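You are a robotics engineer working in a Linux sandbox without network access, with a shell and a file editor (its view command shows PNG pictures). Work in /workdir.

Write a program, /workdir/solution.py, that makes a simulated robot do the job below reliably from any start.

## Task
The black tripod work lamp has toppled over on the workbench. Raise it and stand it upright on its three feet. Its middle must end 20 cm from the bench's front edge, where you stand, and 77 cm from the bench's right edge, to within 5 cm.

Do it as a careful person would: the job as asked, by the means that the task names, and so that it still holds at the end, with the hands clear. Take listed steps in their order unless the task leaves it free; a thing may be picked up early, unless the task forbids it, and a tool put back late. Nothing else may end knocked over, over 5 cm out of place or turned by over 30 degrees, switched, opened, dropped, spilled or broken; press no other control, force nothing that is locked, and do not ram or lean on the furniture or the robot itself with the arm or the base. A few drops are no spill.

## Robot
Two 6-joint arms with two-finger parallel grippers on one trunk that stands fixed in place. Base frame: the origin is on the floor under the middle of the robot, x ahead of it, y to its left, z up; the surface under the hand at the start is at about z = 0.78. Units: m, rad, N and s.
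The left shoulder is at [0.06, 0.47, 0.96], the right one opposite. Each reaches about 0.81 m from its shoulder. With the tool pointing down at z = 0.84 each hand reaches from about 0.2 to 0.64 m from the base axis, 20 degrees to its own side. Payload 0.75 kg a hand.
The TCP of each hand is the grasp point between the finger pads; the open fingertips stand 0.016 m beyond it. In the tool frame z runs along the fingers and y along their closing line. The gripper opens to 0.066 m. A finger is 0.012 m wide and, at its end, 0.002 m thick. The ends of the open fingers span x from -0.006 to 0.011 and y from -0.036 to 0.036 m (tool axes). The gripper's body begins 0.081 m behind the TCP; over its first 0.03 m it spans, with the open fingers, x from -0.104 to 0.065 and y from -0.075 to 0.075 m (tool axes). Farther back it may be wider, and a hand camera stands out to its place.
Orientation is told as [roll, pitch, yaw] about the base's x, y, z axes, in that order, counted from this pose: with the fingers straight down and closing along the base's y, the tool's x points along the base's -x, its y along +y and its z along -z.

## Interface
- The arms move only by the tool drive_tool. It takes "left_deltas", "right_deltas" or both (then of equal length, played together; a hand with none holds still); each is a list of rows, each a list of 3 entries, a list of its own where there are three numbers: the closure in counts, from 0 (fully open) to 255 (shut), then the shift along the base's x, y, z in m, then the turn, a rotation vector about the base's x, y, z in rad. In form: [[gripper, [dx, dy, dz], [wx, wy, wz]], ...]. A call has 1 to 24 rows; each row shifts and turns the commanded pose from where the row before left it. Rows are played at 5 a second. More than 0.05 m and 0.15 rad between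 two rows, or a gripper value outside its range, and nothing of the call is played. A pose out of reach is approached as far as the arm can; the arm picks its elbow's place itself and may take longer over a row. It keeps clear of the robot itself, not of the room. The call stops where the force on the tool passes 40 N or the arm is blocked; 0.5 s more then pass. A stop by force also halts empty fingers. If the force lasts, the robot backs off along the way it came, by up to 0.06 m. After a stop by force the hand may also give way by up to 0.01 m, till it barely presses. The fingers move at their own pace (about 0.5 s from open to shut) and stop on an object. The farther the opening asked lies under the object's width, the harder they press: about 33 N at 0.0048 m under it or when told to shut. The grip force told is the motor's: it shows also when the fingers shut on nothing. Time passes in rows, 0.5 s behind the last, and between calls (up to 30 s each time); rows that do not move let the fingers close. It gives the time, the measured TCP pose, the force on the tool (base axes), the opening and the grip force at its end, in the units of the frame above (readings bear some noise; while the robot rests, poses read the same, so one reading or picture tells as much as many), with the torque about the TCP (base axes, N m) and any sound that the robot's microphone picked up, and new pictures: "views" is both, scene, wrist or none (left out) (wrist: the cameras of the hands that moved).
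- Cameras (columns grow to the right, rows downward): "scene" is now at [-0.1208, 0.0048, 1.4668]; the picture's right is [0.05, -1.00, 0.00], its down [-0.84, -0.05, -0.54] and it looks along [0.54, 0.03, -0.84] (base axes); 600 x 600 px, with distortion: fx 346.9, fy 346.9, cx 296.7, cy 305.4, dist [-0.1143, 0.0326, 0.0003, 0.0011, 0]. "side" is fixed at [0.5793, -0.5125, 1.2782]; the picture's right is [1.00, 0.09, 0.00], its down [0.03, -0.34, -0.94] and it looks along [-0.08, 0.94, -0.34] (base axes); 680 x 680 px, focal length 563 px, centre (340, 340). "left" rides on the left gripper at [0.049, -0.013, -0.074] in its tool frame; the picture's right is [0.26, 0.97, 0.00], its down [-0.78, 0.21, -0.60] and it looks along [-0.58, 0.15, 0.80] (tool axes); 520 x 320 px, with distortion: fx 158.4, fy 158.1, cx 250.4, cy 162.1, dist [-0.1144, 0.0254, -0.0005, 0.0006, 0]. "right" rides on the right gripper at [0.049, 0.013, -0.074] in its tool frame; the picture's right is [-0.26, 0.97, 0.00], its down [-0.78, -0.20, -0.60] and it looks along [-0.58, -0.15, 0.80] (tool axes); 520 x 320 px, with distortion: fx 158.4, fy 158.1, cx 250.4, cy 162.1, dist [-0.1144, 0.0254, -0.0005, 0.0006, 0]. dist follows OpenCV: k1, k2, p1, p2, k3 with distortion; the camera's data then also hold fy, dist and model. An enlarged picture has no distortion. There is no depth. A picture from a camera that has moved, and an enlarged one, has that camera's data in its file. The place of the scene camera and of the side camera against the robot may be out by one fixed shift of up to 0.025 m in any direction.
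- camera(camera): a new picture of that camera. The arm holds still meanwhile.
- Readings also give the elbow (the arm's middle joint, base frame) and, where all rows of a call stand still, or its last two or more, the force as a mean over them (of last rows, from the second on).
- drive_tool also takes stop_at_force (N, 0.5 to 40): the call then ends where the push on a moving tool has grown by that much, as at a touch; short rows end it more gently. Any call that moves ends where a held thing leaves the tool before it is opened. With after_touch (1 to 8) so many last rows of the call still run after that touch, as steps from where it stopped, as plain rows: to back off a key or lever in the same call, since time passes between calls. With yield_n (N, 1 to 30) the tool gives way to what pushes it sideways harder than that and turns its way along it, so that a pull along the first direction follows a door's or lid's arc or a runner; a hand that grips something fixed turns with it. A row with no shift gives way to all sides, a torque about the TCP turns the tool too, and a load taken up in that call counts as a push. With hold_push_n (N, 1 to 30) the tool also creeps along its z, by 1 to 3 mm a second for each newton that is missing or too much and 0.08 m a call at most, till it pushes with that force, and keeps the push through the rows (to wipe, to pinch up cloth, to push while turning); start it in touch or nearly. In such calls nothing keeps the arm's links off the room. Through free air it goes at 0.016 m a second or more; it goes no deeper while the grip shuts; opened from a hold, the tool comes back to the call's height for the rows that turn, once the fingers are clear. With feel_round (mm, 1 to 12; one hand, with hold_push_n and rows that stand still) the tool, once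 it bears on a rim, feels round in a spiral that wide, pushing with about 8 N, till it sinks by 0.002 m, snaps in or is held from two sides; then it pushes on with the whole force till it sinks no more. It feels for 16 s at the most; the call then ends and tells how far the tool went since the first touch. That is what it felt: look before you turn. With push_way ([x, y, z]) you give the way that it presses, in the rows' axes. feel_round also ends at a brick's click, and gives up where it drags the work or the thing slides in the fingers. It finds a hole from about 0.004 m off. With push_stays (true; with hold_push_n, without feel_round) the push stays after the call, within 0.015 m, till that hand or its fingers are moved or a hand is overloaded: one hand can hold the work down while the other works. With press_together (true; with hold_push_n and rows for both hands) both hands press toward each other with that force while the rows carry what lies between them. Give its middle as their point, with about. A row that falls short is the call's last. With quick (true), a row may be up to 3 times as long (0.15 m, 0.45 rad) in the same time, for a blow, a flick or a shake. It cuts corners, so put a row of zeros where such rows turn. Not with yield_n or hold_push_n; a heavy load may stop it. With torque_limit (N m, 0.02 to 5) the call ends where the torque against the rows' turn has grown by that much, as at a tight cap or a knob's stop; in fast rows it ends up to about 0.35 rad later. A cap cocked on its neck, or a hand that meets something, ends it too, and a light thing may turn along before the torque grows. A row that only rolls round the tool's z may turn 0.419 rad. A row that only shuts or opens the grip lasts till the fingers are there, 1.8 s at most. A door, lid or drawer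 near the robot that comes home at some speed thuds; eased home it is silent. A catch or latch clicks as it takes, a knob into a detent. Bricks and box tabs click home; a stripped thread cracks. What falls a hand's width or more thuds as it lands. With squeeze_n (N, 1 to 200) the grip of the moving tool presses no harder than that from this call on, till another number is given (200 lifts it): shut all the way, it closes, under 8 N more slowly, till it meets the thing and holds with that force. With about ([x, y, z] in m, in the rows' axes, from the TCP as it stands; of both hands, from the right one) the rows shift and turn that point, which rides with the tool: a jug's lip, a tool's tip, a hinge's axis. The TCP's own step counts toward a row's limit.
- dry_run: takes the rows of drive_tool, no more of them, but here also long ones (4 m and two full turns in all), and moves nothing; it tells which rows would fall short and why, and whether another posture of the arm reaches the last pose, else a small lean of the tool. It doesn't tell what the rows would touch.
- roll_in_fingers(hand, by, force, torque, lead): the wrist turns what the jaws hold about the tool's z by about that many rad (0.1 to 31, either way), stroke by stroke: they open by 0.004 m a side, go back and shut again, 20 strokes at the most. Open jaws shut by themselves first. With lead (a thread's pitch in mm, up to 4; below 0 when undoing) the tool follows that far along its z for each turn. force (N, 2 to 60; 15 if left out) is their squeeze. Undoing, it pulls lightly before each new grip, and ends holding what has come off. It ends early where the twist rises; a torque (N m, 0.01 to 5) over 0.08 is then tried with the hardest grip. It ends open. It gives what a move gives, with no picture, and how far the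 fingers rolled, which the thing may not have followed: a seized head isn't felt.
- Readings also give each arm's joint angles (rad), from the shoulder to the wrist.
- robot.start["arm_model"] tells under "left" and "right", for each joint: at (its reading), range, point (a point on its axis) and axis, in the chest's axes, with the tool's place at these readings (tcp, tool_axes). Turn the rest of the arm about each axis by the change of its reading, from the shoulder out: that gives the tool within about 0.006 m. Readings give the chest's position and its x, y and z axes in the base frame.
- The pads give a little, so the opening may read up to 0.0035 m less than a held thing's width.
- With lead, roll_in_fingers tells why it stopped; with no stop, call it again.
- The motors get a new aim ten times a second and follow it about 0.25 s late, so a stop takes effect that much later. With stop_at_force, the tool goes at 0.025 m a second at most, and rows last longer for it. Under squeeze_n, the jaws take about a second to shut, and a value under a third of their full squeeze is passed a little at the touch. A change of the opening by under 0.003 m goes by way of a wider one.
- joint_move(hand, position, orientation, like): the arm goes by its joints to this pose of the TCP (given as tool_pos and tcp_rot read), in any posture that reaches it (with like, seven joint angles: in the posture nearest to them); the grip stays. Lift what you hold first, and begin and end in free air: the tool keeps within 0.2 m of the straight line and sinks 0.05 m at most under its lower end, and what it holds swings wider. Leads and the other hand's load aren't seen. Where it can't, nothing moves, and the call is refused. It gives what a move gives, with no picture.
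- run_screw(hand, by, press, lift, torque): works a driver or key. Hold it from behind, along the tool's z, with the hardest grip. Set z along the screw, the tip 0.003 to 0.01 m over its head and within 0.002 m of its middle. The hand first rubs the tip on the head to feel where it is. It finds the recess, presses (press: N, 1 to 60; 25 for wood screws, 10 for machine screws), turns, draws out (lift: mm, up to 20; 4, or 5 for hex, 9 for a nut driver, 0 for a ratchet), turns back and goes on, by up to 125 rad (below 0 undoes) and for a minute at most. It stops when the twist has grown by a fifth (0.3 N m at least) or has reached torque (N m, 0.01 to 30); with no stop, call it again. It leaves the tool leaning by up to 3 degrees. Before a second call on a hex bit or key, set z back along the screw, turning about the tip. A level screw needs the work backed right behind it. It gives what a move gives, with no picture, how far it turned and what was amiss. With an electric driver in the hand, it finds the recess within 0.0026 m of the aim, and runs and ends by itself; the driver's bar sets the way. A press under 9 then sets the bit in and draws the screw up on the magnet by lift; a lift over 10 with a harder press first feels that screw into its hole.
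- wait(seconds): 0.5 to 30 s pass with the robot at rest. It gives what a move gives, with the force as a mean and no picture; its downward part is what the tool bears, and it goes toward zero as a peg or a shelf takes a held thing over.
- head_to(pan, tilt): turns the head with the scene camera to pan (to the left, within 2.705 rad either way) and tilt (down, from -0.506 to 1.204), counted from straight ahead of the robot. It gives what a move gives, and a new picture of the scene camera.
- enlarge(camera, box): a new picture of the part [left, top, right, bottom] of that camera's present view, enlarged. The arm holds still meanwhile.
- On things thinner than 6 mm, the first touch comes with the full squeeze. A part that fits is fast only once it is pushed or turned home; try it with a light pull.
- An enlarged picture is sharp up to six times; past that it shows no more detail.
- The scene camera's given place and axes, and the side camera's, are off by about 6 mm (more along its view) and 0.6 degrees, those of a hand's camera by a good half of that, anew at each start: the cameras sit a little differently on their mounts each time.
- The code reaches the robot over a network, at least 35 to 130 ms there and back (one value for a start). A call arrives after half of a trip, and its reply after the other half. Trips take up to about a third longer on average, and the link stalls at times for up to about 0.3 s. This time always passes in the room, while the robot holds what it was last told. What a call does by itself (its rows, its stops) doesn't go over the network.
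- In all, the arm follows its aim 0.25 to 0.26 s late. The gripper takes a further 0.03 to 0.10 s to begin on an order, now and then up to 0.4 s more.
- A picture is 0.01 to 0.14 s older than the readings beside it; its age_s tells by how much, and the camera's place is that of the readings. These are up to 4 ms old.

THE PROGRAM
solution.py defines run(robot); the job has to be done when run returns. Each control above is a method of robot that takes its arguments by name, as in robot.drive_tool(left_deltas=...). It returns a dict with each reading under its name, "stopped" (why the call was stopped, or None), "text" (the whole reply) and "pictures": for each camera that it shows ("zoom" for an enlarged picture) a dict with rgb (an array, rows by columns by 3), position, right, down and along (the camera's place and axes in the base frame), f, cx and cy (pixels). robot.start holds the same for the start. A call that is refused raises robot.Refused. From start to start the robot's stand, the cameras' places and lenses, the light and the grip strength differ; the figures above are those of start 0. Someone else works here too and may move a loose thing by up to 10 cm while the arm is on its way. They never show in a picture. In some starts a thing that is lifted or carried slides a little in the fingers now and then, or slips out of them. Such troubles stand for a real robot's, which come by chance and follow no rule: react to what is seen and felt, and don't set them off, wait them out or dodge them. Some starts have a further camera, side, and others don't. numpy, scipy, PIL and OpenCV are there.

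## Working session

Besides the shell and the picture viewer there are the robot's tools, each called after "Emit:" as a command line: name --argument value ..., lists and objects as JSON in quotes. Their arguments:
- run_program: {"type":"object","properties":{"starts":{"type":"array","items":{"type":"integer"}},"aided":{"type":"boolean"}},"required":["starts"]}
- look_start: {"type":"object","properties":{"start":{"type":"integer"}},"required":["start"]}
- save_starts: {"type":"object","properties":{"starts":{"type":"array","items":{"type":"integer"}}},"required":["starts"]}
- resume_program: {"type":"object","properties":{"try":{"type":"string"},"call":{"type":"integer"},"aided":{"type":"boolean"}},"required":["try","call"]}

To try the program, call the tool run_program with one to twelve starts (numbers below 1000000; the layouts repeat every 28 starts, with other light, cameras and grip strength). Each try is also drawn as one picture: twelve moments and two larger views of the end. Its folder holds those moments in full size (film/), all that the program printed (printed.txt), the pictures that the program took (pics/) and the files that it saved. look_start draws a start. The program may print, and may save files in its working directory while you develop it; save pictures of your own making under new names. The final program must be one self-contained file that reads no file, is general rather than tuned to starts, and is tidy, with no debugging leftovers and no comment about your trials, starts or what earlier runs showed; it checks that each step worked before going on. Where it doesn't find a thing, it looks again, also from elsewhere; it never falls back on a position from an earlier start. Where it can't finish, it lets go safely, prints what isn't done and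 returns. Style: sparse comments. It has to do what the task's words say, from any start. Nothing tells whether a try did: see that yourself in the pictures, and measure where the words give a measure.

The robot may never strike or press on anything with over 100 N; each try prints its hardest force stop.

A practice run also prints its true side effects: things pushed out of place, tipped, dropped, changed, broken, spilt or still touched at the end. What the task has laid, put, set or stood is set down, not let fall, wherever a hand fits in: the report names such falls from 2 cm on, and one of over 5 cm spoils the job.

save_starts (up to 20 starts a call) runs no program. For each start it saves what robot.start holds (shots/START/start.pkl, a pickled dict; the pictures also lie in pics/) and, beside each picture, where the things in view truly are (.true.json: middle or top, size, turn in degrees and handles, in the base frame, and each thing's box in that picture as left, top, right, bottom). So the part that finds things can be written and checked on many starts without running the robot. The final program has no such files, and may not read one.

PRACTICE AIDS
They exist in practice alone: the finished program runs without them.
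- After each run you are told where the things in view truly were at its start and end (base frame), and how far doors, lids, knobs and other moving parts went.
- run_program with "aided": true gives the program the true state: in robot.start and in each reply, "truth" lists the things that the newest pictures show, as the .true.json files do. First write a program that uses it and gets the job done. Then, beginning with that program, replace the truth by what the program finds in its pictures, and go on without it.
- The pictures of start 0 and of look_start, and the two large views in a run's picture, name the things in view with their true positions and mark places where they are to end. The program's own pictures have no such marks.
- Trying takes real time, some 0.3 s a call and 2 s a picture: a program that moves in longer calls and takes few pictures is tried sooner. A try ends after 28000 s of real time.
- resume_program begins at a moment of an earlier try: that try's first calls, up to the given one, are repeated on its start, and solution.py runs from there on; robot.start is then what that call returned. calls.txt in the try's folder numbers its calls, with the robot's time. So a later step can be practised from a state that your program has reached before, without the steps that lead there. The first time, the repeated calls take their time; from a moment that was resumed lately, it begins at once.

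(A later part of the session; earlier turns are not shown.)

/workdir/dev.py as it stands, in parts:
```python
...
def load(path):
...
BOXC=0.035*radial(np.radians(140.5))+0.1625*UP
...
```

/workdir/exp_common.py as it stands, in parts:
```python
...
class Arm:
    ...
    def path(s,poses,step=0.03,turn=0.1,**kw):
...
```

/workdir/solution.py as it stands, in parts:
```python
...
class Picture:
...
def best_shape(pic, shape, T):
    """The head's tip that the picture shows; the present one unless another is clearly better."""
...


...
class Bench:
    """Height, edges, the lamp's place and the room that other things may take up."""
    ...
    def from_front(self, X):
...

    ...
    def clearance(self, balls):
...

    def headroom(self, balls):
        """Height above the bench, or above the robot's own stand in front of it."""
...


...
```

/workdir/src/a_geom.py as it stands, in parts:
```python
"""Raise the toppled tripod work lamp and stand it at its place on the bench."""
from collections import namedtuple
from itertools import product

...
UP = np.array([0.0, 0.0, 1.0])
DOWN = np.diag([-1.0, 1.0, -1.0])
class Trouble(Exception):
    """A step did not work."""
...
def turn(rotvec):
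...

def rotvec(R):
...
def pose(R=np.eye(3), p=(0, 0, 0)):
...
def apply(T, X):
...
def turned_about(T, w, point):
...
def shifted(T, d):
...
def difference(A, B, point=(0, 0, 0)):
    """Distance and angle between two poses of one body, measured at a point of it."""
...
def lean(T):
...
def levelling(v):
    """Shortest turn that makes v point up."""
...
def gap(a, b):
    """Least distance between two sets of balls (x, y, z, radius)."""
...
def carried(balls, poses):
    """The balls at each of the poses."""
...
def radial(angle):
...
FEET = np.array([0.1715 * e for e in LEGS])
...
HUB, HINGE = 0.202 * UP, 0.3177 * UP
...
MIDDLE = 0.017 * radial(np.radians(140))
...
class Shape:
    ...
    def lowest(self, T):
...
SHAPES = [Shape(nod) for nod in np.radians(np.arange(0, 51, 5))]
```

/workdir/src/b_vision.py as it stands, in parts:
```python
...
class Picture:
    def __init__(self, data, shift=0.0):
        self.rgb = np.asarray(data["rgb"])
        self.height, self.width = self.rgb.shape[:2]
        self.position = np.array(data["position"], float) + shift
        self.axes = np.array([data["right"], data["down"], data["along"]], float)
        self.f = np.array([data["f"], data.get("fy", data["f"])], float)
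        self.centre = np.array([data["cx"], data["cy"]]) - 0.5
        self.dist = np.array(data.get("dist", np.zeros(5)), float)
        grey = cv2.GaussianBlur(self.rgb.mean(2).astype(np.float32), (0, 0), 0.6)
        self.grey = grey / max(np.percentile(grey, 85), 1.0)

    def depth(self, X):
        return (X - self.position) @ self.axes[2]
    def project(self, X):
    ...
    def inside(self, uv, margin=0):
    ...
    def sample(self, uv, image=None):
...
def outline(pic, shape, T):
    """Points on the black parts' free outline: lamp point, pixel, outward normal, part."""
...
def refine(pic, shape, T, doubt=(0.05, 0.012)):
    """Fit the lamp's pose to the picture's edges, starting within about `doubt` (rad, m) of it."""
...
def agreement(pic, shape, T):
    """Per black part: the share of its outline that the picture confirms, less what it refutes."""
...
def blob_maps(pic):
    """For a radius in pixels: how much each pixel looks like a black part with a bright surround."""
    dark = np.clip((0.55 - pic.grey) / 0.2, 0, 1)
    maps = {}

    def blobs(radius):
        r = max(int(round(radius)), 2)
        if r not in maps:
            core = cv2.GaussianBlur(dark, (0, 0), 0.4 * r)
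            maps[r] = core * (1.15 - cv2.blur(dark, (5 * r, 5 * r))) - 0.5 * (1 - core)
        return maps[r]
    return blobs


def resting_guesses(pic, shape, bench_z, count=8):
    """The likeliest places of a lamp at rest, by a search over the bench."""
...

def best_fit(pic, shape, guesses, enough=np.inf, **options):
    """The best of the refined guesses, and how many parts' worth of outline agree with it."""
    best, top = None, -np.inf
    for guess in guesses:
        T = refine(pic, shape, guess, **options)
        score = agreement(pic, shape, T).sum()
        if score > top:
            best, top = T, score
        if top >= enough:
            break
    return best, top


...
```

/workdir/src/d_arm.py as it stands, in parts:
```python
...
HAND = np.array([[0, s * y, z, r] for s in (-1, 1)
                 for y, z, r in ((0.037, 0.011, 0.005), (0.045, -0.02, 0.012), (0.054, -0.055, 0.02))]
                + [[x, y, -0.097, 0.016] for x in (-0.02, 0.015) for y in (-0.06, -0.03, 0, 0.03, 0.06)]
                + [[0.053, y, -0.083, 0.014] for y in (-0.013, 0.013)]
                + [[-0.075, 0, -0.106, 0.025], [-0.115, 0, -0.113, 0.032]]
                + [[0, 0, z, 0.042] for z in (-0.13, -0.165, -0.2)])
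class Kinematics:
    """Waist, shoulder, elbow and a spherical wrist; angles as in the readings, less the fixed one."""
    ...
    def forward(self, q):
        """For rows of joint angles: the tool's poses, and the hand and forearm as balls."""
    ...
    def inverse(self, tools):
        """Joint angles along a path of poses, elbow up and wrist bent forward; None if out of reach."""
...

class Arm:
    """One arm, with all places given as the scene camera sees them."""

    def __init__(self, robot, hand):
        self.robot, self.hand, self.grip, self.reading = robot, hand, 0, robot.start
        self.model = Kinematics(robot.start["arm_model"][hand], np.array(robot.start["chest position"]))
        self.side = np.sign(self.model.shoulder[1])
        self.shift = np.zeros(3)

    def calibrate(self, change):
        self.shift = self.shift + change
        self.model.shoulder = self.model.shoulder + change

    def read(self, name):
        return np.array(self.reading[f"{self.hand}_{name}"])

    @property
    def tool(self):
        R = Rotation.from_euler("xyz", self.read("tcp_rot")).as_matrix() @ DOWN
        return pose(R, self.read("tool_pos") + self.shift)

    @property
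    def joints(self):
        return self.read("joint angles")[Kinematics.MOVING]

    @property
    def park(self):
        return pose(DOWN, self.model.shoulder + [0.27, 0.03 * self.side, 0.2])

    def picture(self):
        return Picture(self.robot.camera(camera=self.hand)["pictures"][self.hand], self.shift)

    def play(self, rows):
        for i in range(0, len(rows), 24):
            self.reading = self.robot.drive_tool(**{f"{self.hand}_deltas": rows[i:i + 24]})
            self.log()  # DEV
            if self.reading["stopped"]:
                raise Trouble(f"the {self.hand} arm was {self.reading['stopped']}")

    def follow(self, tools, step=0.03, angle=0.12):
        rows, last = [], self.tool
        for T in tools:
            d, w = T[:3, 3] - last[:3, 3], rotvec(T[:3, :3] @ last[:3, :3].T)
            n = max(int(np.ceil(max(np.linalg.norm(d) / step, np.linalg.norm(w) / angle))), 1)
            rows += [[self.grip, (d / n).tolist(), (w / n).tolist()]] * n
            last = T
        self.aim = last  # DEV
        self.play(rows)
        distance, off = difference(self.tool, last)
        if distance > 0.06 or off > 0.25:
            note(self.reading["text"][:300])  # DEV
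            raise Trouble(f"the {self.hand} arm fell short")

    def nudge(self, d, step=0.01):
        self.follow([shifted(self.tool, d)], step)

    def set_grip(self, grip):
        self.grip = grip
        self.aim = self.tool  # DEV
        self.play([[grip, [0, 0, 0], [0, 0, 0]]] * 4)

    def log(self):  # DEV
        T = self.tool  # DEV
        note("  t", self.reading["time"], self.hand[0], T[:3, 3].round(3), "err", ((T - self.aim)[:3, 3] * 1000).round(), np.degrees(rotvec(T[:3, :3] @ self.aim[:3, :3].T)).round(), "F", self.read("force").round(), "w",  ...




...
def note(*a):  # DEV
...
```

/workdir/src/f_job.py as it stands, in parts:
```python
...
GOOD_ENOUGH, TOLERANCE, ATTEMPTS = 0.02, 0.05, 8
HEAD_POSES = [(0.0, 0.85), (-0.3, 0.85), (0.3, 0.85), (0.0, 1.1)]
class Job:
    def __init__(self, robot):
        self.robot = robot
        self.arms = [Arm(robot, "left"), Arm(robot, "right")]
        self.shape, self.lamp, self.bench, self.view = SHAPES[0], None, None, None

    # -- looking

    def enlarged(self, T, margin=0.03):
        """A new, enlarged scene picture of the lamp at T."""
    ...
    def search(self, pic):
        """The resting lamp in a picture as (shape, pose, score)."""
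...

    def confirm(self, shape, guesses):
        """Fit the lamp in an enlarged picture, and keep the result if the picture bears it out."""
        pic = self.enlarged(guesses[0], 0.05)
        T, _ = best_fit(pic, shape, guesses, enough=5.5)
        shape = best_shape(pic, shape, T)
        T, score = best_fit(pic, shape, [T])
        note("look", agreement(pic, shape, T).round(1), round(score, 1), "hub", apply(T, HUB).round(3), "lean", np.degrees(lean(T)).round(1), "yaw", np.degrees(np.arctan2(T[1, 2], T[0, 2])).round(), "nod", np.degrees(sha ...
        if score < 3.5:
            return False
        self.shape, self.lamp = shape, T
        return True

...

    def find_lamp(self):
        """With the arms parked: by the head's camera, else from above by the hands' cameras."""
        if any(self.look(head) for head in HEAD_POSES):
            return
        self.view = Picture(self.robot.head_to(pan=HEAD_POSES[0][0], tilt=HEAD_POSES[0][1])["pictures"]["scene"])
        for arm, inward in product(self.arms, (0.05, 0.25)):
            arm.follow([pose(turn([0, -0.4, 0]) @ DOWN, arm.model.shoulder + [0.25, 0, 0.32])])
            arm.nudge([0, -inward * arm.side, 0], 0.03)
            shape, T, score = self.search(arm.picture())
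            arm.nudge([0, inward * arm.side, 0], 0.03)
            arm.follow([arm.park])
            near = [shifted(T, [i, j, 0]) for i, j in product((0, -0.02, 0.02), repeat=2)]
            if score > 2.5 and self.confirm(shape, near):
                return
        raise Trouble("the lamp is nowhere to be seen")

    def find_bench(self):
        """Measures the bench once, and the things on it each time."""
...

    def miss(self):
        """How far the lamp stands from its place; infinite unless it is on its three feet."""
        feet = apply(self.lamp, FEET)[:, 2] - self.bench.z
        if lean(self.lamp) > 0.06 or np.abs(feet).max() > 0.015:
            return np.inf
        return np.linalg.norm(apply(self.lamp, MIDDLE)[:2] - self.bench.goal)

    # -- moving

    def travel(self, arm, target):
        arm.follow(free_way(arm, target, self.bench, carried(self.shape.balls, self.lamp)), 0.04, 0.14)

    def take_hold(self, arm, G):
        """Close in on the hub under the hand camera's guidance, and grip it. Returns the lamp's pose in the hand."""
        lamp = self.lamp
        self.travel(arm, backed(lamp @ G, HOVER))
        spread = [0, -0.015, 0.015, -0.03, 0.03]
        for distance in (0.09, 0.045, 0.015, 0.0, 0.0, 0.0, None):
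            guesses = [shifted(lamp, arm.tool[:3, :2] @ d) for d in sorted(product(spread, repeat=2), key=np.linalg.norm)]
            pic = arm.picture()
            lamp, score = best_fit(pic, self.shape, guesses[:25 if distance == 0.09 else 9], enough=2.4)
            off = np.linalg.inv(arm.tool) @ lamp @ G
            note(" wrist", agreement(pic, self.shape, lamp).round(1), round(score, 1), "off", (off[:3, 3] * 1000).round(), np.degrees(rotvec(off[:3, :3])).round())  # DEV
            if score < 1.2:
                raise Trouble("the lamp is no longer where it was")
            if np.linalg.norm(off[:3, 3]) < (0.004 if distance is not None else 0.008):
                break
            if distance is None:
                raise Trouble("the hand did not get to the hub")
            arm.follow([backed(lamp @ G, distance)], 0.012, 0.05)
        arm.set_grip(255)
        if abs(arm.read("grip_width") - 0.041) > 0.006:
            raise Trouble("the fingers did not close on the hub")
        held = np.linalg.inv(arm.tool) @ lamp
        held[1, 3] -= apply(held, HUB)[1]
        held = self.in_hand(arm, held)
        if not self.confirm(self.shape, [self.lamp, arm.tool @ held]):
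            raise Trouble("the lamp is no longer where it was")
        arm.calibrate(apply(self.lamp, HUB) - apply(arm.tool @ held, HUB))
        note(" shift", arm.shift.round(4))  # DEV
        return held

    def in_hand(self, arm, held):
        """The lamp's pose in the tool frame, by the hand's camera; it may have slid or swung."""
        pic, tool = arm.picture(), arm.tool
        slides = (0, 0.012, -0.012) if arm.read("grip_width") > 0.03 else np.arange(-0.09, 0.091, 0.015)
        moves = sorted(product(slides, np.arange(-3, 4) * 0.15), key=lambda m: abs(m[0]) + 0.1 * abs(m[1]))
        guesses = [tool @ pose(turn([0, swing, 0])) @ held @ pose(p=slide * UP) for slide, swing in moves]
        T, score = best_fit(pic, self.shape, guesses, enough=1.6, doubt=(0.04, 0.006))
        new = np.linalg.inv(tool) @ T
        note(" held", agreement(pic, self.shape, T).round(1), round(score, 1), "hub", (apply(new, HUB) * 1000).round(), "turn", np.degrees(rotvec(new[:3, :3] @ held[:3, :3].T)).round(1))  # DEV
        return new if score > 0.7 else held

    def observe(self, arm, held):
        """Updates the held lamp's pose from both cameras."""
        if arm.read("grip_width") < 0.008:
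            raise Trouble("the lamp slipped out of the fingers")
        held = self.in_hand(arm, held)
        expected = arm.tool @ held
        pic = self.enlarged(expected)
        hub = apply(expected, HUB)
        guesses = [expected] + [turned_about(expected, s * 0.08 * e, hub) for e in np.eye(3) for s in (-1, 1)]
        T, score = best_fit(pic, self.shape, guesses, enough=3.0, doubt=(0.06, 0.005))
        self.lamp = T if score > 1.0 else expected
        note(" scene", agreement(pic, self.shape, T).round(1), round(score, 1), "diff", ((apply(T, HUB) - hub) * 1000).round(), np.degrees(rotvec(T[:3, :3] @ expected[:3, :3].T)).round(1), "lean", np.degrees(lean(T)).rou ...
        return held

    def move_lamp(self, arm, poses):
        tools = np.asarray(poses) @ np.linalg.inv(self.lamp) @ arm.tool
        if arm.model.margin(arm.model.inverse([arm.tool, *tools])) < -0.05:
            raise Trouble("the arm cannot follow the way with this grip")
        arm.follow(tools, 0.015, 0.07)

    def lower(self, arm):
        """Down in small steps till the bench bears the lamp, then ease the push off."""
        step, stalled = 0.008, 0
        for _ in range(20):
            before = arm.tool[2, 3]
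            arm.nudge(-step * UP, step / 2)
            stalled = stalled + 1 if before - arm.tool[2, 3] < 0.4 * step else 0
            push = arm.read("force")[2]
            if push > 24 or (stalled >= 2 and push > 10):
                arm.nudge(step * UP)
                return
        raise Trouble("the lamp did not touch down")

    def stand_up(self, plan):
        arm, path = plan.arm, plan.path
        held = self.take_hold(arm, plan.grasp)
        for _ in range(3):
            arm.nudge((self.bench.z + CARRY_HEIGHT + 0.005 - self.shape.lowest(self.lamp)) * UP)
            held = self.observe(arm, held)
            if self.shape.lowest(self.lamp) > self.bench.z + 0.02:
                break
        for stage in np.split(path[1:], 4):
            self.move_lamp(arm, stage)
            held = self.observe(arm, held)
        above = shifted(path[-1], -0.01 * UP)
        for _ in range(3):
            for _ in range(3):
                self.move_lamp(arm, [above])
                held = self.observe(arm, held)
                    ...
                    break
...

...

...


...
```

```bash
cd /workdir && python - <<'E'
s=open('src/b_vision.py').read()
s=s.replace('''        self.grey = grey / max(np.percentile(grey, 85), 1.0)
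''','''        self.grey = grey / max(np.percentile(grey, 85), 1.0)
        self.dark = np.clip((0.55 - self.grey) / 0.2, 0, 1)
''')
s=s.replace('''    dark = np.clip((0.55 - pic.grey) / 0.2, 0, 1)
    maps = {}
''','''    maps = {}
''').replace("cv2.GaussianBlur(dark,","cv2.GaussianBlur(pic.dark,").replace("cv2.blur(dark,","cv2.blur(pic.dark,")
s=s.replace('''def best_fit(''','''def nearby_guesses(pic, shape, T, doubt, count=4):
    """The likeliest poses within about `doubt` (rad, m) of T, by a random search that narrows in."""
    point, _, normal, part = (x[::2] for x in outline(pic, shape, T))
    hub, spread, random = apply(T, HUB), np.repeat(doubt, 3), np.random.default_rng(0)
    arms, scale = apply(T, point) - hub, pic.scale(apply(T, point))[:, None]
    weight = 1 / np.maximum(np.bincount(part)[part], 7)

    def merit(moves, width):
        uv = pic.project(arms @ turn(moves[:, :3]).transpose(0, 2, 1) + hub + moves[:, None, 3:])
        step = width * scale * normal
        contrast = (pic.sample(uv - step, pic.dark) - pic.sample(uv + step, pic.dark)) * pic.inside(uv)
        return contrast @ weight - 0.04 * ((moves / spread) ** 2).sum(1)

    moves = random.normal(size=(3000, 6)) * spread
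    moves = moves[np.argsort(-merit(moves, 0.01))[:24]]
    for jitter, width in ((0.4, 0.01), (0.3, 0.008), (0.2, 0.006), (0.15, 0.005), (0.1, 0.004), (0.06, 0.003)):
        trials = moves[:, None] + random.normal(size=(len(moves), 50, 6)) * spread * jitter
        trials[:, 0] = moves
        merits = merit(trials.reshape(-1, 6), width).reshape(len(moves), -1)
        moves = trials[np.arange(len(moves)), merits.argmax(1)]
    return [shifted(turned_about(T, m[:3], hub), m[3:]) for m in moves[np.argsort(-merits.max(1))[:count]]]


def best_fit(''')
open('src/b_vision.py','w').write(s)
E
cat > t9.py <<'E'
from dev import *
import sys,re,ast
sh=SHAPES[0]
for r in sys.argv[1:]:
    P=f'runs/{r}/pics/'
    pic=load(sorted(glob.glob(P+'*_scene.png'))[1]);T,sc=best_fit(pic,sh,resting_guesses(pic,sh,0.78));Z=sorted(glob.glob(P+'*_zoom.png'));T=refine(load(Z[0]),sh,T)
    W=sorted(glob.glob(P+'*_left.png'))[1:]
    tr=[ast.literal_eval(l.split('truth')[1].strip()) for l in open(f'runs/{r}/log.txt') if 'truth' in l]
    off=apply(T,BOXC)-tr[0]['centre']
    w=load(W[0]);t=time.time();L,sc=best_fit(w,sh,nearby_guesses(w,sh,T,(0.08,0.02)));print(r,'hover',agreement(w,sh,L).round(1),round(sc,1),np.degrees(rotvec(L[:3,:3]@T[:3,:3].T)).round(),(1000*(apply(L,HUB)-apply(T,HUB))).round(),round(time.time()-t,2))
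    last=None
    for zf,t in list(zip(Z,tr))[1:13]:
        n=int(zf[-12:-9]);wf=P+f'{n-1:03d}_left.png'
        if not os.path.exists(wf): break
        w=load(wf);C=pose(w.axes.T,w.position)
        E=T if last is None else C@np.linalg.inv(last)@T
        z=load(zf);t0=time.time();T2,sc=best_fit(z,sh,[E]+nearby_guesses(z,sh,E,(0.06,0.007)),doubt=(0.05,0.006))
        print('  ',agreement(z,sh,T2).round(1),round(sc,1),'d',np.degrees(rotvec(T2[:3,:3]@E[:3,:3].T)).round(),(1000*(apply(T2,HUB)-apply(E,HUB))).round(),'lean',round(np.degrees(lean(T2)),1),t['tilt'],'err',(1000*(apply(T2,BOXC)-off-t['centre'])).round(),round(time.time()-t0,2))
        T=T2 if sc>1.8 else E;last=C
E
python t9.py 010_start1 010_start2 010_start3 010_start5 010_start6
```

```text
010_start1 hover [0.  0.  0.  0.  0.  1.  1.  0.8 1. ] 3.8 [0. 2. 2.] [ -7.  18. -12.] 0.42
   [1.  0.8 1.  0.7 0.8 1.  0.4 0.2 0.4] 6.3 d [-0.  0. -0.] [ 1. -0. -1.] lean 98.1 98 err [ 0. -0. -1.] 0.7
   [1.  0.9 1.  0.6 0.9 1.  0.4 0.4 0.6] 6.7 d [-1. -1.  0.] [-1.  0.  2.] lean 98.0 98 err [ 0.  0. -0.] 0.68
   [1.  1.  1.  0.1 0.6 1.  0.3 0.3 0.5] 5.8 d [-0. -0.  0.] [0. 0. 0.] lean 98.0 98 err [ 1.  0. -1.] 0.77
   [ 1.   0.9  1.   0.4  0.9  1.   0.  -0.3 -0.4] 4.4 d [-1.  0. -0.] [-0. -2.  6.] lean 74.5 74 err [-0.  0.  1.] 0.77
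   [0.9 1.  1.  0.8 0.6 1.  0.  0.  0.5] 5.8 d [-0.  0. -0.] [1. 1. 6.] lean 49.7 49 err [0. 0. 0.] 0.87
   [1.  0.6 0.9 1.  0.  0.2 0.  0.1 0.4] 4.1 d [-0. -0.  0.] [1. 1. 6.] lean 23.7 24 err [1. 1. 1.] 1.09
   [1.  0.  0.9 0.  0.  0.2 0.1 0.1 0.5] 2.9 d [-1.  1. -0.] [1. 1. 5.] lean 3.0 3 err [1. 1. 0.] 0.91
   [1.  0.  1.  0.  0.  0.  0.1 0.1 0.5] 2.8 d [-0.  1.  0.] [ 3.  1. -0.] lean 5.2 5 err [ 4.  1. -2.] 1.04
   [1.  0.  1.  0.  0.  0.1 0.1 0.1 0.6] 2.9 d [-0. -0. -1.] [-3. -1.  1.] lean 4.4 4 err [2. 0. 0.] 0.94
   [1.  0.  1.  0.  0.  0.1 0.1 0.1 0.6] 2.9 d [ 0. -1. -0.] [-2. -0.  1.] lean 4.2 4 err [0. 0. 2.] 0.59
   [1.  0.  1.  0.  0.  0.1 0.2 0.2 0.6] 3.1 d [-0.  0. -0.] [-0.  0. -0.] lean 4.0 4 err [1. 0. 1.] 0.57
   [1.  0.  1.  0.  0.  0.2 0.1 0.1 0.5] 3.0 d [-2.  1.  0.] [-0.  0.  1.] lean 4.2 4 err [ 1. -0.  1.] 1.01
010_start2 hover [0.  0.  0.  0.  0.  1.  1.  0.8 0.9] 3.7 [ 0. -2. -0.] [ 21.  -2. -15.] 0.59
   [1.  0.8 0.8 0.5 0.9 1.  0.4 0.3 0.5] 6.2 d [-0.  0. -0.] [ 1. -0. -0.] lean 97.5 98 err [ 0. -0. -0.] 1.13
   [1.  0.8 1.  0.6 0.7 1.  0.4 0.3 0.6] 6.4 d [-1. -2. -0.] [-2.  0. -0.] lean 97.5 98 err [ 1.  0. -0.] 1.01
   [1.  1.  1.  0.  0.6 1.  0.4 0.1 0.6] 5.7 d [-0.  0. -0.] [ 0. -0. -0.] lean 97.4 98 err [ 0. -0. -1.] 0.87
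   [ 1.   1.   1.   0.2  0.9  1.   0.  -0.1 -0.3] 4.7 d [ 0.  1. -0.] [1. 5. 3.] lean 73.5 74 err [ 0. -1.  1.] 0.69
   [1.  1.  1.  0.9 0.7 1.  0.  0.  0.4] 6.0 d [ 0.  1. -0.] [3. 6. 1.] lean 48.5 49 err [ 1. -1.  1.] 0.79
   [1.  0.6 1.  1.  0.  0.6 0.  0.1 0.5] 4.7 d [1. 1. 0.] [4. 5. 2.] lean 25.0 25 err [ 2. -2.  0.] 0.73
   [1.  0.  1.  0.  0.  0.2 0.2 0.2 0.5] 3.0 d [ 0.  1. -0.] [4. 6. 2.] lean 1.3 1 err [ 2. -1.  0.] 0.74
   [1.  0.  1.  0.  0.  0.1 0.2 0.1 0.5] 2.9 d [-0. -0.  0.] [-1. -0.  1.] lean 0.9 1 err [ 1. -2. -0.] 0.67
   [ 1.   0.2  1.   0.   0.   0.2 -0.1  0.4  0.1] 2.7 d [1. 0. 0.] [ 1.  1. -1.] lean 5.3 4 err [ 2. -2.  0.] 0.72
   [ 0.9  0.1  0.9  0.   0.   0.2 -0.1  0.4  0. ] 2.4 d [1. 0. 0.] [ 0. -1. -1.] lean 7.9 7 err [ 2. -3. -1.] 0.7
   [1.  0.1 1.  0.  0.  0.1 0.2 0.5 0.2] 3.2 d [-4.  4. -1.] [-1.  2.  3.] lean 3.5 3 err [ 2. -2. -0.] 0.71
   [ 0.9  0.2  1.   0.   0.   0.3 -0.2  0.4  0.1] 2.8 d [-1.  3.  1.] [ 0. -0. -0.] lean 6.9 6 err [ 2. -3. -0.] 0.66
010_start3 hover [0.  0.  0.  0.  0.  1.  1.  0.9 1. ] 3.8 [ 6. -4. -5.] [23.  1. -8.] 0.42
   [1.  0.8 1.  0.7 1.  1.  0.4 0.1 0.5] 6.4 d [-0.  0. -0.] [ 1. -0. -0.] lean 98.1 98 err [ 1. -0. -0.] 0.78
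   [1.  0.8 1.  0.6 1.  1.  0.4 0.1 0.5] 6.5 d [-0. -2. -0.] [-1. -2. -0.] lean 97.7 97 err [ 0. -0. -1.] 0.75
   [1.  1.  1.  0.  0.9 1.  0.3 0.1 0.5] 5.8 d [-0.  0. -0.] [-0. -1. -0.] lean 97.8 98 err [ 1.  0. -1.] 0.75
   [ 1.   1.   1.   0.   0.9  1.   0.   0.  -0.3] 4.6 d [ 1.  2. -0.] [-6.  3. -9.] lean 73.8 74 err [0. 0. 1.] 0.79
   [1.  0.9 1.  0.8 0.8 1.  0.  0.  0.6] 6.1 d [ 1.  3. -0.] [-1.  3. -9.] lean 55.1 55 err [ 1. -0.  0.] 0.8
   [1.  1.  1.  0.8 0.6 1.  0.  0.  0.5] 5.8 d [2. 2. 0.] [ 0.  3. -8.] lean 31.6 31 err [ 1. -1.  1.] 1.14
   [1.  0.  0.9 0.  0.  0.2 0.3 0.2 0.5] 3.2 d [3. 1. 0.] [-2. -1. -7.] lean 3.0 4 err [-1. -2.  4.] 0.92
   [1.  0.  0.9 0.  0.  0.2 0.3 0.1 0.5] 3.0 d [ 4. -4. -1.] [ 4.  1. -3.] lean 2.5 2 err [ 2. -1.  1.] 0.79
   [1.  0.  0.8 0.2 0.  1.  0.3 0.4 0.4] 4.0 d [ 4. -5. -1.] [ 3. -0. -1.] lean 2.3 1 err [ 4. -0. -2.] 0.57
   [1.  0.  0.9 0.7 0.  1.  0.4 0.3 0.4] 4.7 d [ 0. -2.  2.] [0. 1. 2.] lean 5.0 4 err [ 4. -0. -2.] 0.63
   [1.  0.  1.  0.4 0.  1.  0.4 0.4 0.3] 4.4 d [ 2. -0.  3.] [-2. -1.  3.] lean 4.0 4 err [ 2. -1.  0.] 0.61
   [1.  0.  1.  0.4 0.  0.9 0.3 0.4 0.4] 4.4 d [-1. -1.  3.] [ 0.  0. -0.] lean 5.4 5 err [ 3. -1. -0.] 0.61
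010_start5 hover [0.  0.  0.  0.  0.  1.  1.  0.9 1. ] 3.9 [ 7. -1. -8.] [ -1.  -9. -14.] 0.37
010_start6 hover [0.  0.  0.  0.  0.  0.7 1.  1.  1. ] 3.7 [-2.  2. -0.] [-12. -19. -22.] 0.35
   [1.  0.8 0.9 0.5 0.6 1.  0.4 0.1 0.4] 5.9 d [-0.  0.  0.] [-2.  1.  0.] lean 97.7 98 err [-0. -0.  0.] 0.67
   [1.  0.9 1.  0.5 0.6 1.  0.3 0.2 0.5] 6.1 d [-0. -3.  0.] [-1.  1.  1.] lean 97.3 97 err [0. 0. 0.] 0.69
   [0.8 1.  1.  0.  0.6 1.  0.3 0.  0.5] 5.4 d [-0. -0.  0.] [1. 0. 1.] lean 97.2 97 err [-0. -0.  0.] 0.71
   [ 1.   1.   1.   0.1  0.9  1.   0.   0.  -0.3] 4.6 d [-1. -1. -0.] [ 2.  1. -1.] lean 74.1 74 err [-0. -1. -0.] 0.68
   [1.  1.  1.  0.4 0.6 1.  0.  0.  0.6] 5.5 d [-1. -1.  0.] [ 1.  3. -3.] lean 49.3 49 err [-1. -1.  1.] 0.67
   [0.9 0.9 1.  0.9 0.  1.  0.  0.2 0.8] 5.6 d [-1. -0.  0.] [ 3.  4. -5.] lean 26.1 26 err [ 1. -1.  0.] 0.74
   [1.  0.  0.9 0.  0.  0.  0.2 0.3 0.3] 2.8 d [-1. -1. -0.] [-1.  2. -4.] lean 2.5 3 err [-0. -1.  0.] 0.7
   [0.9 0.  1.  0.  0.  0.  0.2 0.1 0.4] 2.7 d [-0.  0. -0.] [ 0.  0. -0.] lean 2.4 2 err [ 1. -2.  0.] 0.74
   [1.  0.  0.9 0.  0.  0.1 0.3 0.4 0.4] 3.1 d [1. 3. 0.] [-0. -0.  0.] lean 0.6 0 err [ 0. -2.  0.] 0.78
```

```bash
cd /workdir && cp -r src src_v1 && python - <<'E'
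s=open('src/a_geom.py').read()
s=s.replace("from collections import namedtuple\n","from collections import Counter, namedtuple\nfrom contextlib import suppress\n")
open('src/a_geom.py','w').write(s)

s=open('src/d_arm.py').read()
i=s.index('class Arm:');j=s.index('    def log(self)')
s=s[:i]+'''class Arm:
    """One arm, with all places given as the scene camera sees them."""

    def __init__(self, robot, hand):
        self.robot, self.hand, self.grip, self.reading = robot, hand, 0, robot.start
        self.model = Kinematics(robot.start["arm_model"][hand], np.array(robot.start["chest position"]))
        self.side = np.sign(self.model.shoulder[1])
        self.shift = np.zeros(3)
        self.command = self.tool

    def calibrate(self, change):
        self.shift = self.shift + change
        self.model.shoulder = self.model.shoulder + change
        self.command = shifted(self.command, change)

    def read(self, name):
        return np.array(self.reading[f"{self.hand}_{name}"])

    @property
    def tool(self):
        R = Rotation.from_euler("xyz", self.read("tcp_rot")).as_matrix() @ DOWN
        return pose(R, self.read("tool_pos") + self.shift)

    @property
    def joints(self):
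        return self.read("joint angles")[Kinematics.MOVING]

    @property
    def holding(self):
        return self.grip > 0 and self.read("grip_width") > 0.008

    @property
    def park(self):
        return pose(DOWN, self.model.shoulder + [0.27, 0.03 * self.side, 0.2])

    def picture(self):
        return Picture(self.robot.camera(camera=self.hand)["pictures"][self.hand], self.shift)

    def play(self, steps):
        for i in range(0, len(steps), 24):
            rows = [[self.grip, d.tolist(), w.tolist()] for d, w in steps[i:i + 24]]
            try:
                self.reading = self.robot.drive_tool(**{f"{self.hand}_deltas": rows})
            except self.robot.Refused as refusal:
                raise Trouble(f"a move was refused ({refusal})") from None
            for d, w in steps[i:i + 24]:
                self.command = pose(turn(w) @ self.command[:3, :3], self.command[:3, 3] + d)
            self.log()  # DEV
            if self.reading["stopped"] or "is now the measured" in self.reading["text"]:
                note(self.reading["text"][:400])  # DEV
                self.command = self.tool
                raise Trouble(f"the {self.hand} arm was stopped or fell short")

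    def follow(self, tools, step=0.03, angle=0.12, start=None):
        """Steps count from the measured pose, which makes up for the joints' sag and friction."""
        steps, last = [], self.tool if start is None else start
        for T in tools:
            d, w = T[:3, 3] - last[:3, 3], rotvec(T[:3, :3] @ last[:3, :3].T)
            n = max(int(np.ceil(max(np.linalg.norm(d) / step, np.linalg.norm(w) / angle))), 1)
            steps += [(d / n, w / n)] * n
            last = T
        self.aim = last  # DEV
        self.play(steps)
        distance, off = difference(self.tool, last)
        if distance > 0.08 or off > 0.3:
            note(self.reading["text"][:400])  # DEV
            raise Trouble(f"the {self.hand} arm did not arrive")

    def nudge(self, d, step=0.01):
        self.follow([shifted(self.tool, d)], step)

    def relax(self):
        """Commands the pose that the arm is in, so that it does not spring when the fingers open."""
        self.follow([self.tool], 0.01, 0.04, start=self.command)

    def set_grip(self, grip):
        self.grip = grip
        self.aim = self.tool  # DEV
        self.play([(np.zeros(3), np.zeros(3))] * 4)

'''+s[j:]
s=s.replace('''"F", self.read("force").round(),''','''"lead", ((self.command - T)[:3, 3] * 1000).round(), np.degrees(rotvec(self.command[:3, :3] @ T[:3, :3].T)).round(), "F", self.read("force").round(),''')
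open('src/d_arm.py','w').write(s)
E
cat > src/e_plan.py <<'E'


# ---------------------------------------------------------------- planning

CARRY_HEIGHT, HOVER, RETREAT, STAGES = 0.035, 0.15, 0.11, 16
# How early (1) or late (-1) on the way up the lamp is turned, tilted and shifted.
TIMINGS = [(0, 0, 0), (0, -1, 1), (1, -1, 1), (-1, 1, 0)]
Plan = namedtuple("Plan", "arm name grasp path")


def backed(tool, distance):
    return tool @ pose(p=[0, 0, -distance])


def shortfall(value, wanted):
    return max(1 - value / wanted, 0.0) ** 2


def between(a, b):
    return np.linspace(a, b, int(np.abs(b - a).max() / 0.08) + 2)[1:]


def raising_path(shape, lamp, bench, place, yaw, timing):
    """Lamp poses from where it rests to upright at `place`, its lowest point just above the bench."""
    tilt, path = levelling(lamp[:3, 2]), []
    start = apply(lamp, HUB)[:2]
    end = place - (turn(yaw * UP) @ turn(tilt) @ lamp[:3, :3] @ MIDDLE)[:2]
    for s in np.linspace(0, 1, STAGES + 1):
        turned, tilted, moved = s + np.array(timing) * s * (1 - s)
        R = turn(turned * yaw * UP) @ turn(tilted * tilt) @ lamp[:3, :3]
        T = pose(R, [*(start + moved * (end - start) - (R @ HUB)[:2]), 0])
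        path.append(shifted(T, (bench.z + CARRY_HEIGHT - shape.lowest(T)) * UP))
    return np.array(path)


def path_cost(shape, path, bench):
    """How near the lamp comes to other things, and its feet to the edge; None if too near."""
    landing = shifted(path[-1], -CARRY_HEIGHT * UP)
    edge = bench.from_front(apply(landing, FEET)).min() - 0.015
    balls = carried(shape.balls, [*path, landing])
    room = bench.clearance(balls).min(1)
    if edge < 0.015 or room[-1] < 0.005 or room[2:].min() < min(0.0, room[0]) or bench.headroom(balls[2:-1]).min() < 0.01:
        return None
    return shortfall(edge, 0.07) + shortfall(max(room[2:].min(), 0), 0.06) + shortfall(room[-1], 0.06)


def grasps(shape):
    """Tool poses across the hub in the lamp's frame, with the room that each leaves to the lamp."""
    for angle, x in product(np.radians(np.arange(3, 360, 7.5)), (-UP, UP)):
        z = -radial(angle)
        G = pose(np.c_[x, np.cross(z, x), z], HUB + 0.002 * UP + 0.003 * z)
        room = gap(carried(HAND[6:], [backed(G, d) for d in (0, 0.03, 0.06, 0.09)]), shape.balls)
        if room > 0.01:
            yield G, room


def hidden(spots, eye, balls):
    """How many of the spots the balls hide from the eye."""
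    sights = np.linspace(spots, eye, 40).transpose(1, 0, 2)
    return sum((cdist(sight, balls[:, :3]) < balls[:, 3] + 0.01).any() for sight in sights)


def arm_cost(arm, shape, lamp, G, path, bench, eye):
    """How hard it is for the arm to take the lamp along the path and get away; None if it cannot."""
    model, landing = arm.model, shifted(path[-1], -CARRY_HEIGHT * UP)
    q = model.inverse([*(backed(lamp @ G, d) for d in (HOVER, HOVER / 2, 0)), *(path @ G),
                       landing @ G, backed(landing @ G, RETREAT)])
    margin = model.margin(q)
    if margin < 0.05:
        return None
    balls = model.forward(q)[1]
    above, beside = bench.headroom(balls).min(), bench.clearance(balls).min()
    forearm = min(gap(a[len(HAND):], b) for a, b in zip(balls[3:], carried(shape.balls, path)))
    if min(above, beside, forearm) < 0.01:
        return None
    way_out = gap(model.forward(between(q[-1], model.inverse([arm.park])[0]))[1], carried(shape.balls, landing))
    return (2 * shortfall(margin, 0.5) + shortfall(above, 0.04) + shortfall(beside, 0.05) + shortfall(forearm, 0.04)
            + 0.5 * shortfall(max(way_out, 0), 0.07) + 0.4 * np.abs(np.diff(q, axis=0)).max()
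            + 0.08 * hidden(apply(landing, FEET), eye, balls[-2]) ** 2)


def best_plan(arms, shape, lamp, bench, place, eye, failures):
    """The arm, grasp and way up with the most room in the joints and on the bench, or None."""
    paths = []
    for timing, yaw in product(TIMINGS, np.radians(np.arange(-180, 180, 10))):
        path = raising_path(shape, lamp, bench, place, yaw, timing)
        cost = path_cost(shape, path, bench)
        if cost is not None:
            paths.append((cost + 0.05 * abs(yaw) + 0.02 * any(timing), path))
    paths.sort(key=lambda p: p[0])
    best, least = None, np.inf
    for arm, (number, (G, room)) in product(arms, enumerate(grasps(shape))):
        if arm.model.margin(arm.model.inverse([backed(lamp @ G, d) for d in (HOVER, HOVER / 2, 0)])) < 0.05:
            continue
        name = arm.hand, number
        for cost, path in paths:
            cost += shortfall(room, 0.03) + 0.5 * failures[name]
            if cost > least:
                break
            extra = arm_cost(arm, shape, lamp, G, path, bench, eye)
            if extra is not None and cost + extra < least:
                best, least = Plan(arm, name, G, path), cost + extra
    return best


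def free_way(arm, target, bench, lamp_balls):
    """Tool poses to `target`, straight in joint space or by way of postures that give more room."""
    model, there = arm.model, arm.model.inverse([target])
    if there is None:
        raise Trouble("a pose is out of reach")

    def rate(vias):
        corners = [arm.joints, *vias, there[0]]
        tools, balls = model.forward(np.concatenate([between(a, b) for a, b in zip(corners, corners[1:])]))
        room = np.minimum(bench.headroom(balls), bench.clearance(balls)).min(1)
        room = np.minimum(room, [gap(b, lamp_balls) for b in balls])
        return 0.01 * len(tools) + sum(shortfall(r, 0.1) for r in room) + 30 * shortfall(room.min(), 0.06), room.min(), tools

    vias, random = np.linspace(arm.joints, there[0], 4)[1:3], np.random.default_rng(0)
    cost, room, tools = rate(vias)
    for spread in np.linspace(0.5, 0.05, 300 if room < 0.08 else 0):
        trial = vias + random.normal(size=vias.shape) * spread * (random.random(vias.shape) < 0.5)
        if model.margin(trial) > 0.1 and (rated := rate(trial))[0] < cost:
            vias, (cost, room, tools) = trial, rated
    note("  way", len(tools), round(room, 3), round(cost, 2))  # DEV
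    return tools
E
python - <<'E'
s=open('/workdir/src/f_job.py').read()
i=s.index('    # -- moving')
head=s[:i]
head=head.replace('''        self.shape, self.lamp, self.bench, self.view = SHAPES[0], None, None, None
''','''        self.shape, self.lamp, self.bench, self.view = SHAPES[0], None, None, None
        self.held, self.way_out = None, None
''')
a=head.index('    def confirm(');b=head.index('    def find_lamp(')
head=head[:a]+'''    def confirm(self, shape, guess, needed=3.5, doubt=(0.06, 0.008)):
        """Fits the lamp near the guess in an enlarged picture; keeps the result if the picture bears it out."""
        pic = self.enlarged(guess, 0.05)
        T, score = best_fit(pic, shape, [guess, *nearby_guesses(pic, shape, guess, doubt)])
        if score < needed + 1:
            T, score = best_fit(pic, shape, [T, *nearby_guesses(pic, shape, guess, np.multiply(doubt, 2.5))])
        shape = best_shape(pic, shape, T)
        T, score = best_fit(pic, shape, [T])
        note("look", agreement(pic, shape, T).round(1), round(score, 1), "hub", apply(T, HUB).round(3), "d", ((apply(T, HUB) - apply(guess, HUB)) * 1000).round(), np.degrees(rotvec(T[:3, :3] @ guess[:3, :3].T)).round(), "lean", np.degrees(lean(T)).round(1), "nod", np.degrees(shape.nod).round(), "low", round(shape.lowest(T) - (self.bench.z if self.bench else 0), 3))  # DEV
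        if score >= needed:
            self.shape, self.lamp = shape, T
        return score >= needed

    def look(self, head=HEAD_POSES[0]):
        self.view = Picture(self.robot.head_to(pan=head[0], tilt=head[1])["pictures"]["scene"])
        shape, T, score = self.search(self.view)
        return score > 1.5 and self.confirm(shape, T)

'''+head[b:]
head=head.replace('''            near = [shifted(T, [i, j, 0]) for i, j in product((0, -0.02, 0.02), repeat=2)]
            if score > 2.5 and self.confirm(shape, near):''','''            if score > 2.5 and self.confirm(shape, T, doubt=(0.08, 0.02)):''')
tail='''    # -- moving

    def travel(self, arm, target):
        arm.follow(free_way(arm, target, self.bench, carried(self.shape.balls, self.lamp)), 0.04, 0.14)

    def check_unmoved(self):
        before = self.lamp
        found = self.confirm(self.shape, before, 2.5)
        distance, angle = difference(self.lamp, before, HUB)
        if not found or distance > 0.02 or angle > 0.15:
            raise Trouble("the lamp is no longer where it was")

    def take_hold(self, arm, G):
        """Closes in on the hub under the hand camera's guidance, and grips it."""
        self.travel(arm, backed(self.lamp @ G, HOVER))
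        self.check_unmoved()
        lamp, doubt, self.way_out = self.lamp, (0.08, 0.02), backed(arm.tool, 0)
        for distance in (0.09, 0.045, 0.015, 0, 0, 0, None):
            pic = arm.picture()
            T, score = best_fit(pic, self.shape, [lamp, *nearby_guesses(pic, self.shape, lamp, doubt)], doubt=doubt)
            note(" wrist", agreement(pic, self.shape, T).round(1), round(score, 1), "off", ((np.linalg.inv(arm.tool) @ T @ G)[:3, 3] * 1000).round(), np.degrees(rotvec((np.linalg.inv(arm.tool) @ T @ G)[:3, :3])).round())  # DEV
            if score > (2.0 if distance == 0.09 else 1.1):
                lamp = T
            elif distance in (0.09, 0.045):
                raise Trouble("the hand's camera does not show the lamp where it was")
            else:
                self.check_unmoved()
            doubt = (0.02, 0.005)
            if difference(arm.tool, lamp @ G)[0] < (0.008 if distance is None else 0.004):
                break
            if distance is None:
                raise Trouble("the hand did not get to the hub")
            arm.follow([backed(lamp @ G, distance)], 0.012, 0.05)
        arm.set_grip(255)
        if abs(arm.read("grip_width") - 0.04) > 0.006:
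            raise Trouble("the fingers did not close on the hub")
        self.check_unmoved()
        arm.calibrate(apply(self.lamp, G[:3, 3]) - arm.tool[:3, 3])
        note(" shift", arm.shift.round(4))  # DEV
        self.held = np.linalg.inv(arm.tool) @ self.lamp
        self.skew = np.linalg.inv(arm.tool) @ self.lamp @ G

    def observe(self, arm):
        """Follows the held lamp with the head's camera; it may slide or swing in the fingers."""
        if not arm.holding:
            raise Trouble("the lamp slipped out of the fingers")
        self.lamp = arm.tool @ self.held
        seen = self.confirm(self.shape, self.lamp, 2.2)
        self.held = np.linalg.inv(arm.tool) @ self.lamp
        return seen

    def carry(self, arm, poses):
        tools = np.asarray(poses) @ np.linalg.inv(self.held)
        if arm.model.margin(arm.model.inverse([arm.tool, *tools])) < -0.1:
            raise Trouble("the arm cannot follow the way with this grip")
        arm.follow(tools, 0.015, 0.07)
        return self.observe(arm)

    def height(self):
        return self.shape.lowest(self.lamp) - self.bench.z

    def lower(self, arm):
        """Down in small steps till the bench bears the lamp."""
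        arm.nudge(-max(self.height() - 0.008, 0.004) * UP, 0.006)
        step, stalled = 0.007, 0
        for _ in range(20):
            before = arm.tool[2, 3]
            arm.nudge(-step * UP, step / 2)
            stalled = stalled + 1 if before - arm.tool[2, 3] < 0.4 * step else 0
            push = arm.read("force")[2]
            if push > 24 or (stalled >= 2 and push > 10):
                arm.relax()
                return
        raise Trouble("the lamp did not touch down")

    def stand_up(self, arm, path):
        for _ in range(3):
            self.carry(arm, [shifted(self.lamp, (CARRY_HEIGHT + 0.005 - self.height()) * UP)])
            if self.height() > 0.02:
                break
        for stage in np.split(path[1:], 4):
            self.carry(arm, stage)
        above = shifted(path[-1], -0.01 * UP)
        for _ in range(3):
            for _ in range(4):
                self.carry(arm, [above])
                if lean(self.lamp) < 0.035 and np.linalg.norm(apply(self.lamp, HUB)[:2] - apply(above, HUB)[:2]) < 0.007:
                    break
            self.lower(arm)
            if self.observe(arm) and lean(self.lamp) < 0.07 and self.height() < 0.008:
                return
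        raise Trouble("the lamp does not come to stand level")

    def put_back(self, arm, path):
        """After a mishap: sets the lamp on its feet if it is all but upright, else lays it where it lay."""
        self.lamp = arm.tool @ self.held
        if lean(self.lamp) > 0.2:
            stage = np.argmin([difference(self.lamp, T)[1] for T in path])
            with suppress(Trouble):
                self.carry(arm, path[stage::-1])
        with suppress(Trouble):
            if arm.holding:
                self.lower(arm)

    def withdraw(self, arm):
        if self.held is not None:
            self.way_out = shifted(arm.tool, 0.01 * UP - RETREAT * (arm.tool @ self.skew)[:3, 2])
        with suppress(Trouble):
            if arm.grip:
                arm.relax()
        with suppress(Trouble):
            if arm.grip:
                arm.set_grip(0)
            if self.way_out is not None:
                arm.follow([self.way_out], 0.012)
        self.held = self.way_out = None
        for _ in range(3):
            if not self.confirm(self.shape, self.lamp):
                self.look()
            with suppress(Trouble):
                return self.travel(arm, arm.park)
        raise Trouble(f"the {arm.hand} arm cannot get clear")

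    def work(self):
        for arm in self.arms:
            arm.follow([arm.park], 0.04)
        failures = Counter()
        for attempt in range(ATTEMPTS + 1):
            self.find_lamp()
            self.find_bench()
            note("miss", self.miss())  # DEV
            if self.miss() < GOOD_ENOUGH or attempt == ATTEMPTS:
                break
            plan = best_plan(self.arms, self.shape, self.lamp, self.bench, self.bench.goal, self.view.position, failures)
            if plan is None:
                break
            note("plan", plan.name, (self.lamp @ plan.grasp)[:3, 2].round(2), plan.grasp[2, 0], (plan.path[-1] @ plan.grasp)[:3, 2].round(2), apply(plan.path[-1], FEET)[:, :2].round(2).tolist())  # DEV
            try:
                self.take_hold(plan.arm, plan.grasp)
                self.stand_up(plan.arm, plan.path)
            except Trouble as trouble:
                print(f"Trying again: {trouble}.")
                note("TROUBLE", trouble)  # DEV
                failures[plan.name] += 1
                if self.held is not None and plan.arm.holding:
                    self.put_back(plan.arm, plan.path)
            self.withdraw(plan.arm)
        if self.miss() > TOLERANCE:
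            raise Trouble("the lamp does not stand at its place")


def run(robot):
    job = Job(robot)
    try:
        job.work()
        print(f"Done: the lamp stands {100 * job.miss():.1f} cm from its place.")
    except Trouble as trouble:
        print(f"Not done: {trouble}.")
'''
open('/workdir/src/f_job.py','w').write(head+tail)
E
cat > t7.py <<'E'
from dev import *
class R: start=pickle.load(open('shots/3/start.pkl','rb'))
arms=[Arm(R,'left'),Arm(R,'right')];sh=SHAPES[0]
z,f,r,D,T=pickle.load(open('bench0.pkl','rb'));B=Bench(z,f,r);B.distance=D
eye=np.array([-0.12,0,1.467])
for d in ([0.015,0.013,-0.006],[0.065,0.063,-0.006],[0.015,0.063,-0.006],[-0.01,-0.01,-0.006]):
    arms=[Arm(R,'left'),Arm(R,'right')]
    for a in arms: a.calibrate(np.array(d))
    t=time.time();p=best_plan(arms,sh,T,B,B.goal,eye,Counter());q=p.arm.model.inverse(p.path@p.grasp)
    print(round(time.time()-t,1),p.name,(T@p.grasp)[:3,2],p.grasp[2,0],(p.path[-1]@p.grasp)[:3,2],q[0].round(1),q[-1].round(1),round(p.arm.model.margin(q),2))
E
python t7.py; cat src/*.py > solution.py && python -c "import solution"
```

```text
1.0 ('left', 4) [ 0.436 -0.257 -0.863] -1.0 [ 0.222 -0.975 -0.   ] [0.3 0.4 1.7 0.2 0.5 1.4] [ 0.3  0.3  2.   1.9  1.2 -2.4] 0.32
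1.0 ('left', 4) [ 0.436 -0.257 -0.863] -1.0 [ 0.049 -0.999 -0.   ] [0.5 0.3 1.9 0.1 0.4 1.7] [ 0.4  0.3  2.   1.9  1.3 -2.4] 0.25
1.0 ('left', 4) [ 0.436 -0.257 -0.863] -1.0 [ 0.222 -0.975 -0.   ] [0.4 0.4 1.6 0.1 0.5 1.6] [ 0.4  0.3  2.   2.   1.1 -2.4] 0.24
1.2 ('left', 4) [ 0.436 -0.257 -0.863] -1.0 [ 0.222 -0.975 -0.   ] [0.2 0.4 1.6 0.3 0.6 1.3] [ 0.2  0.4  2.   1.9  1.3 -2.4] 0.37
```

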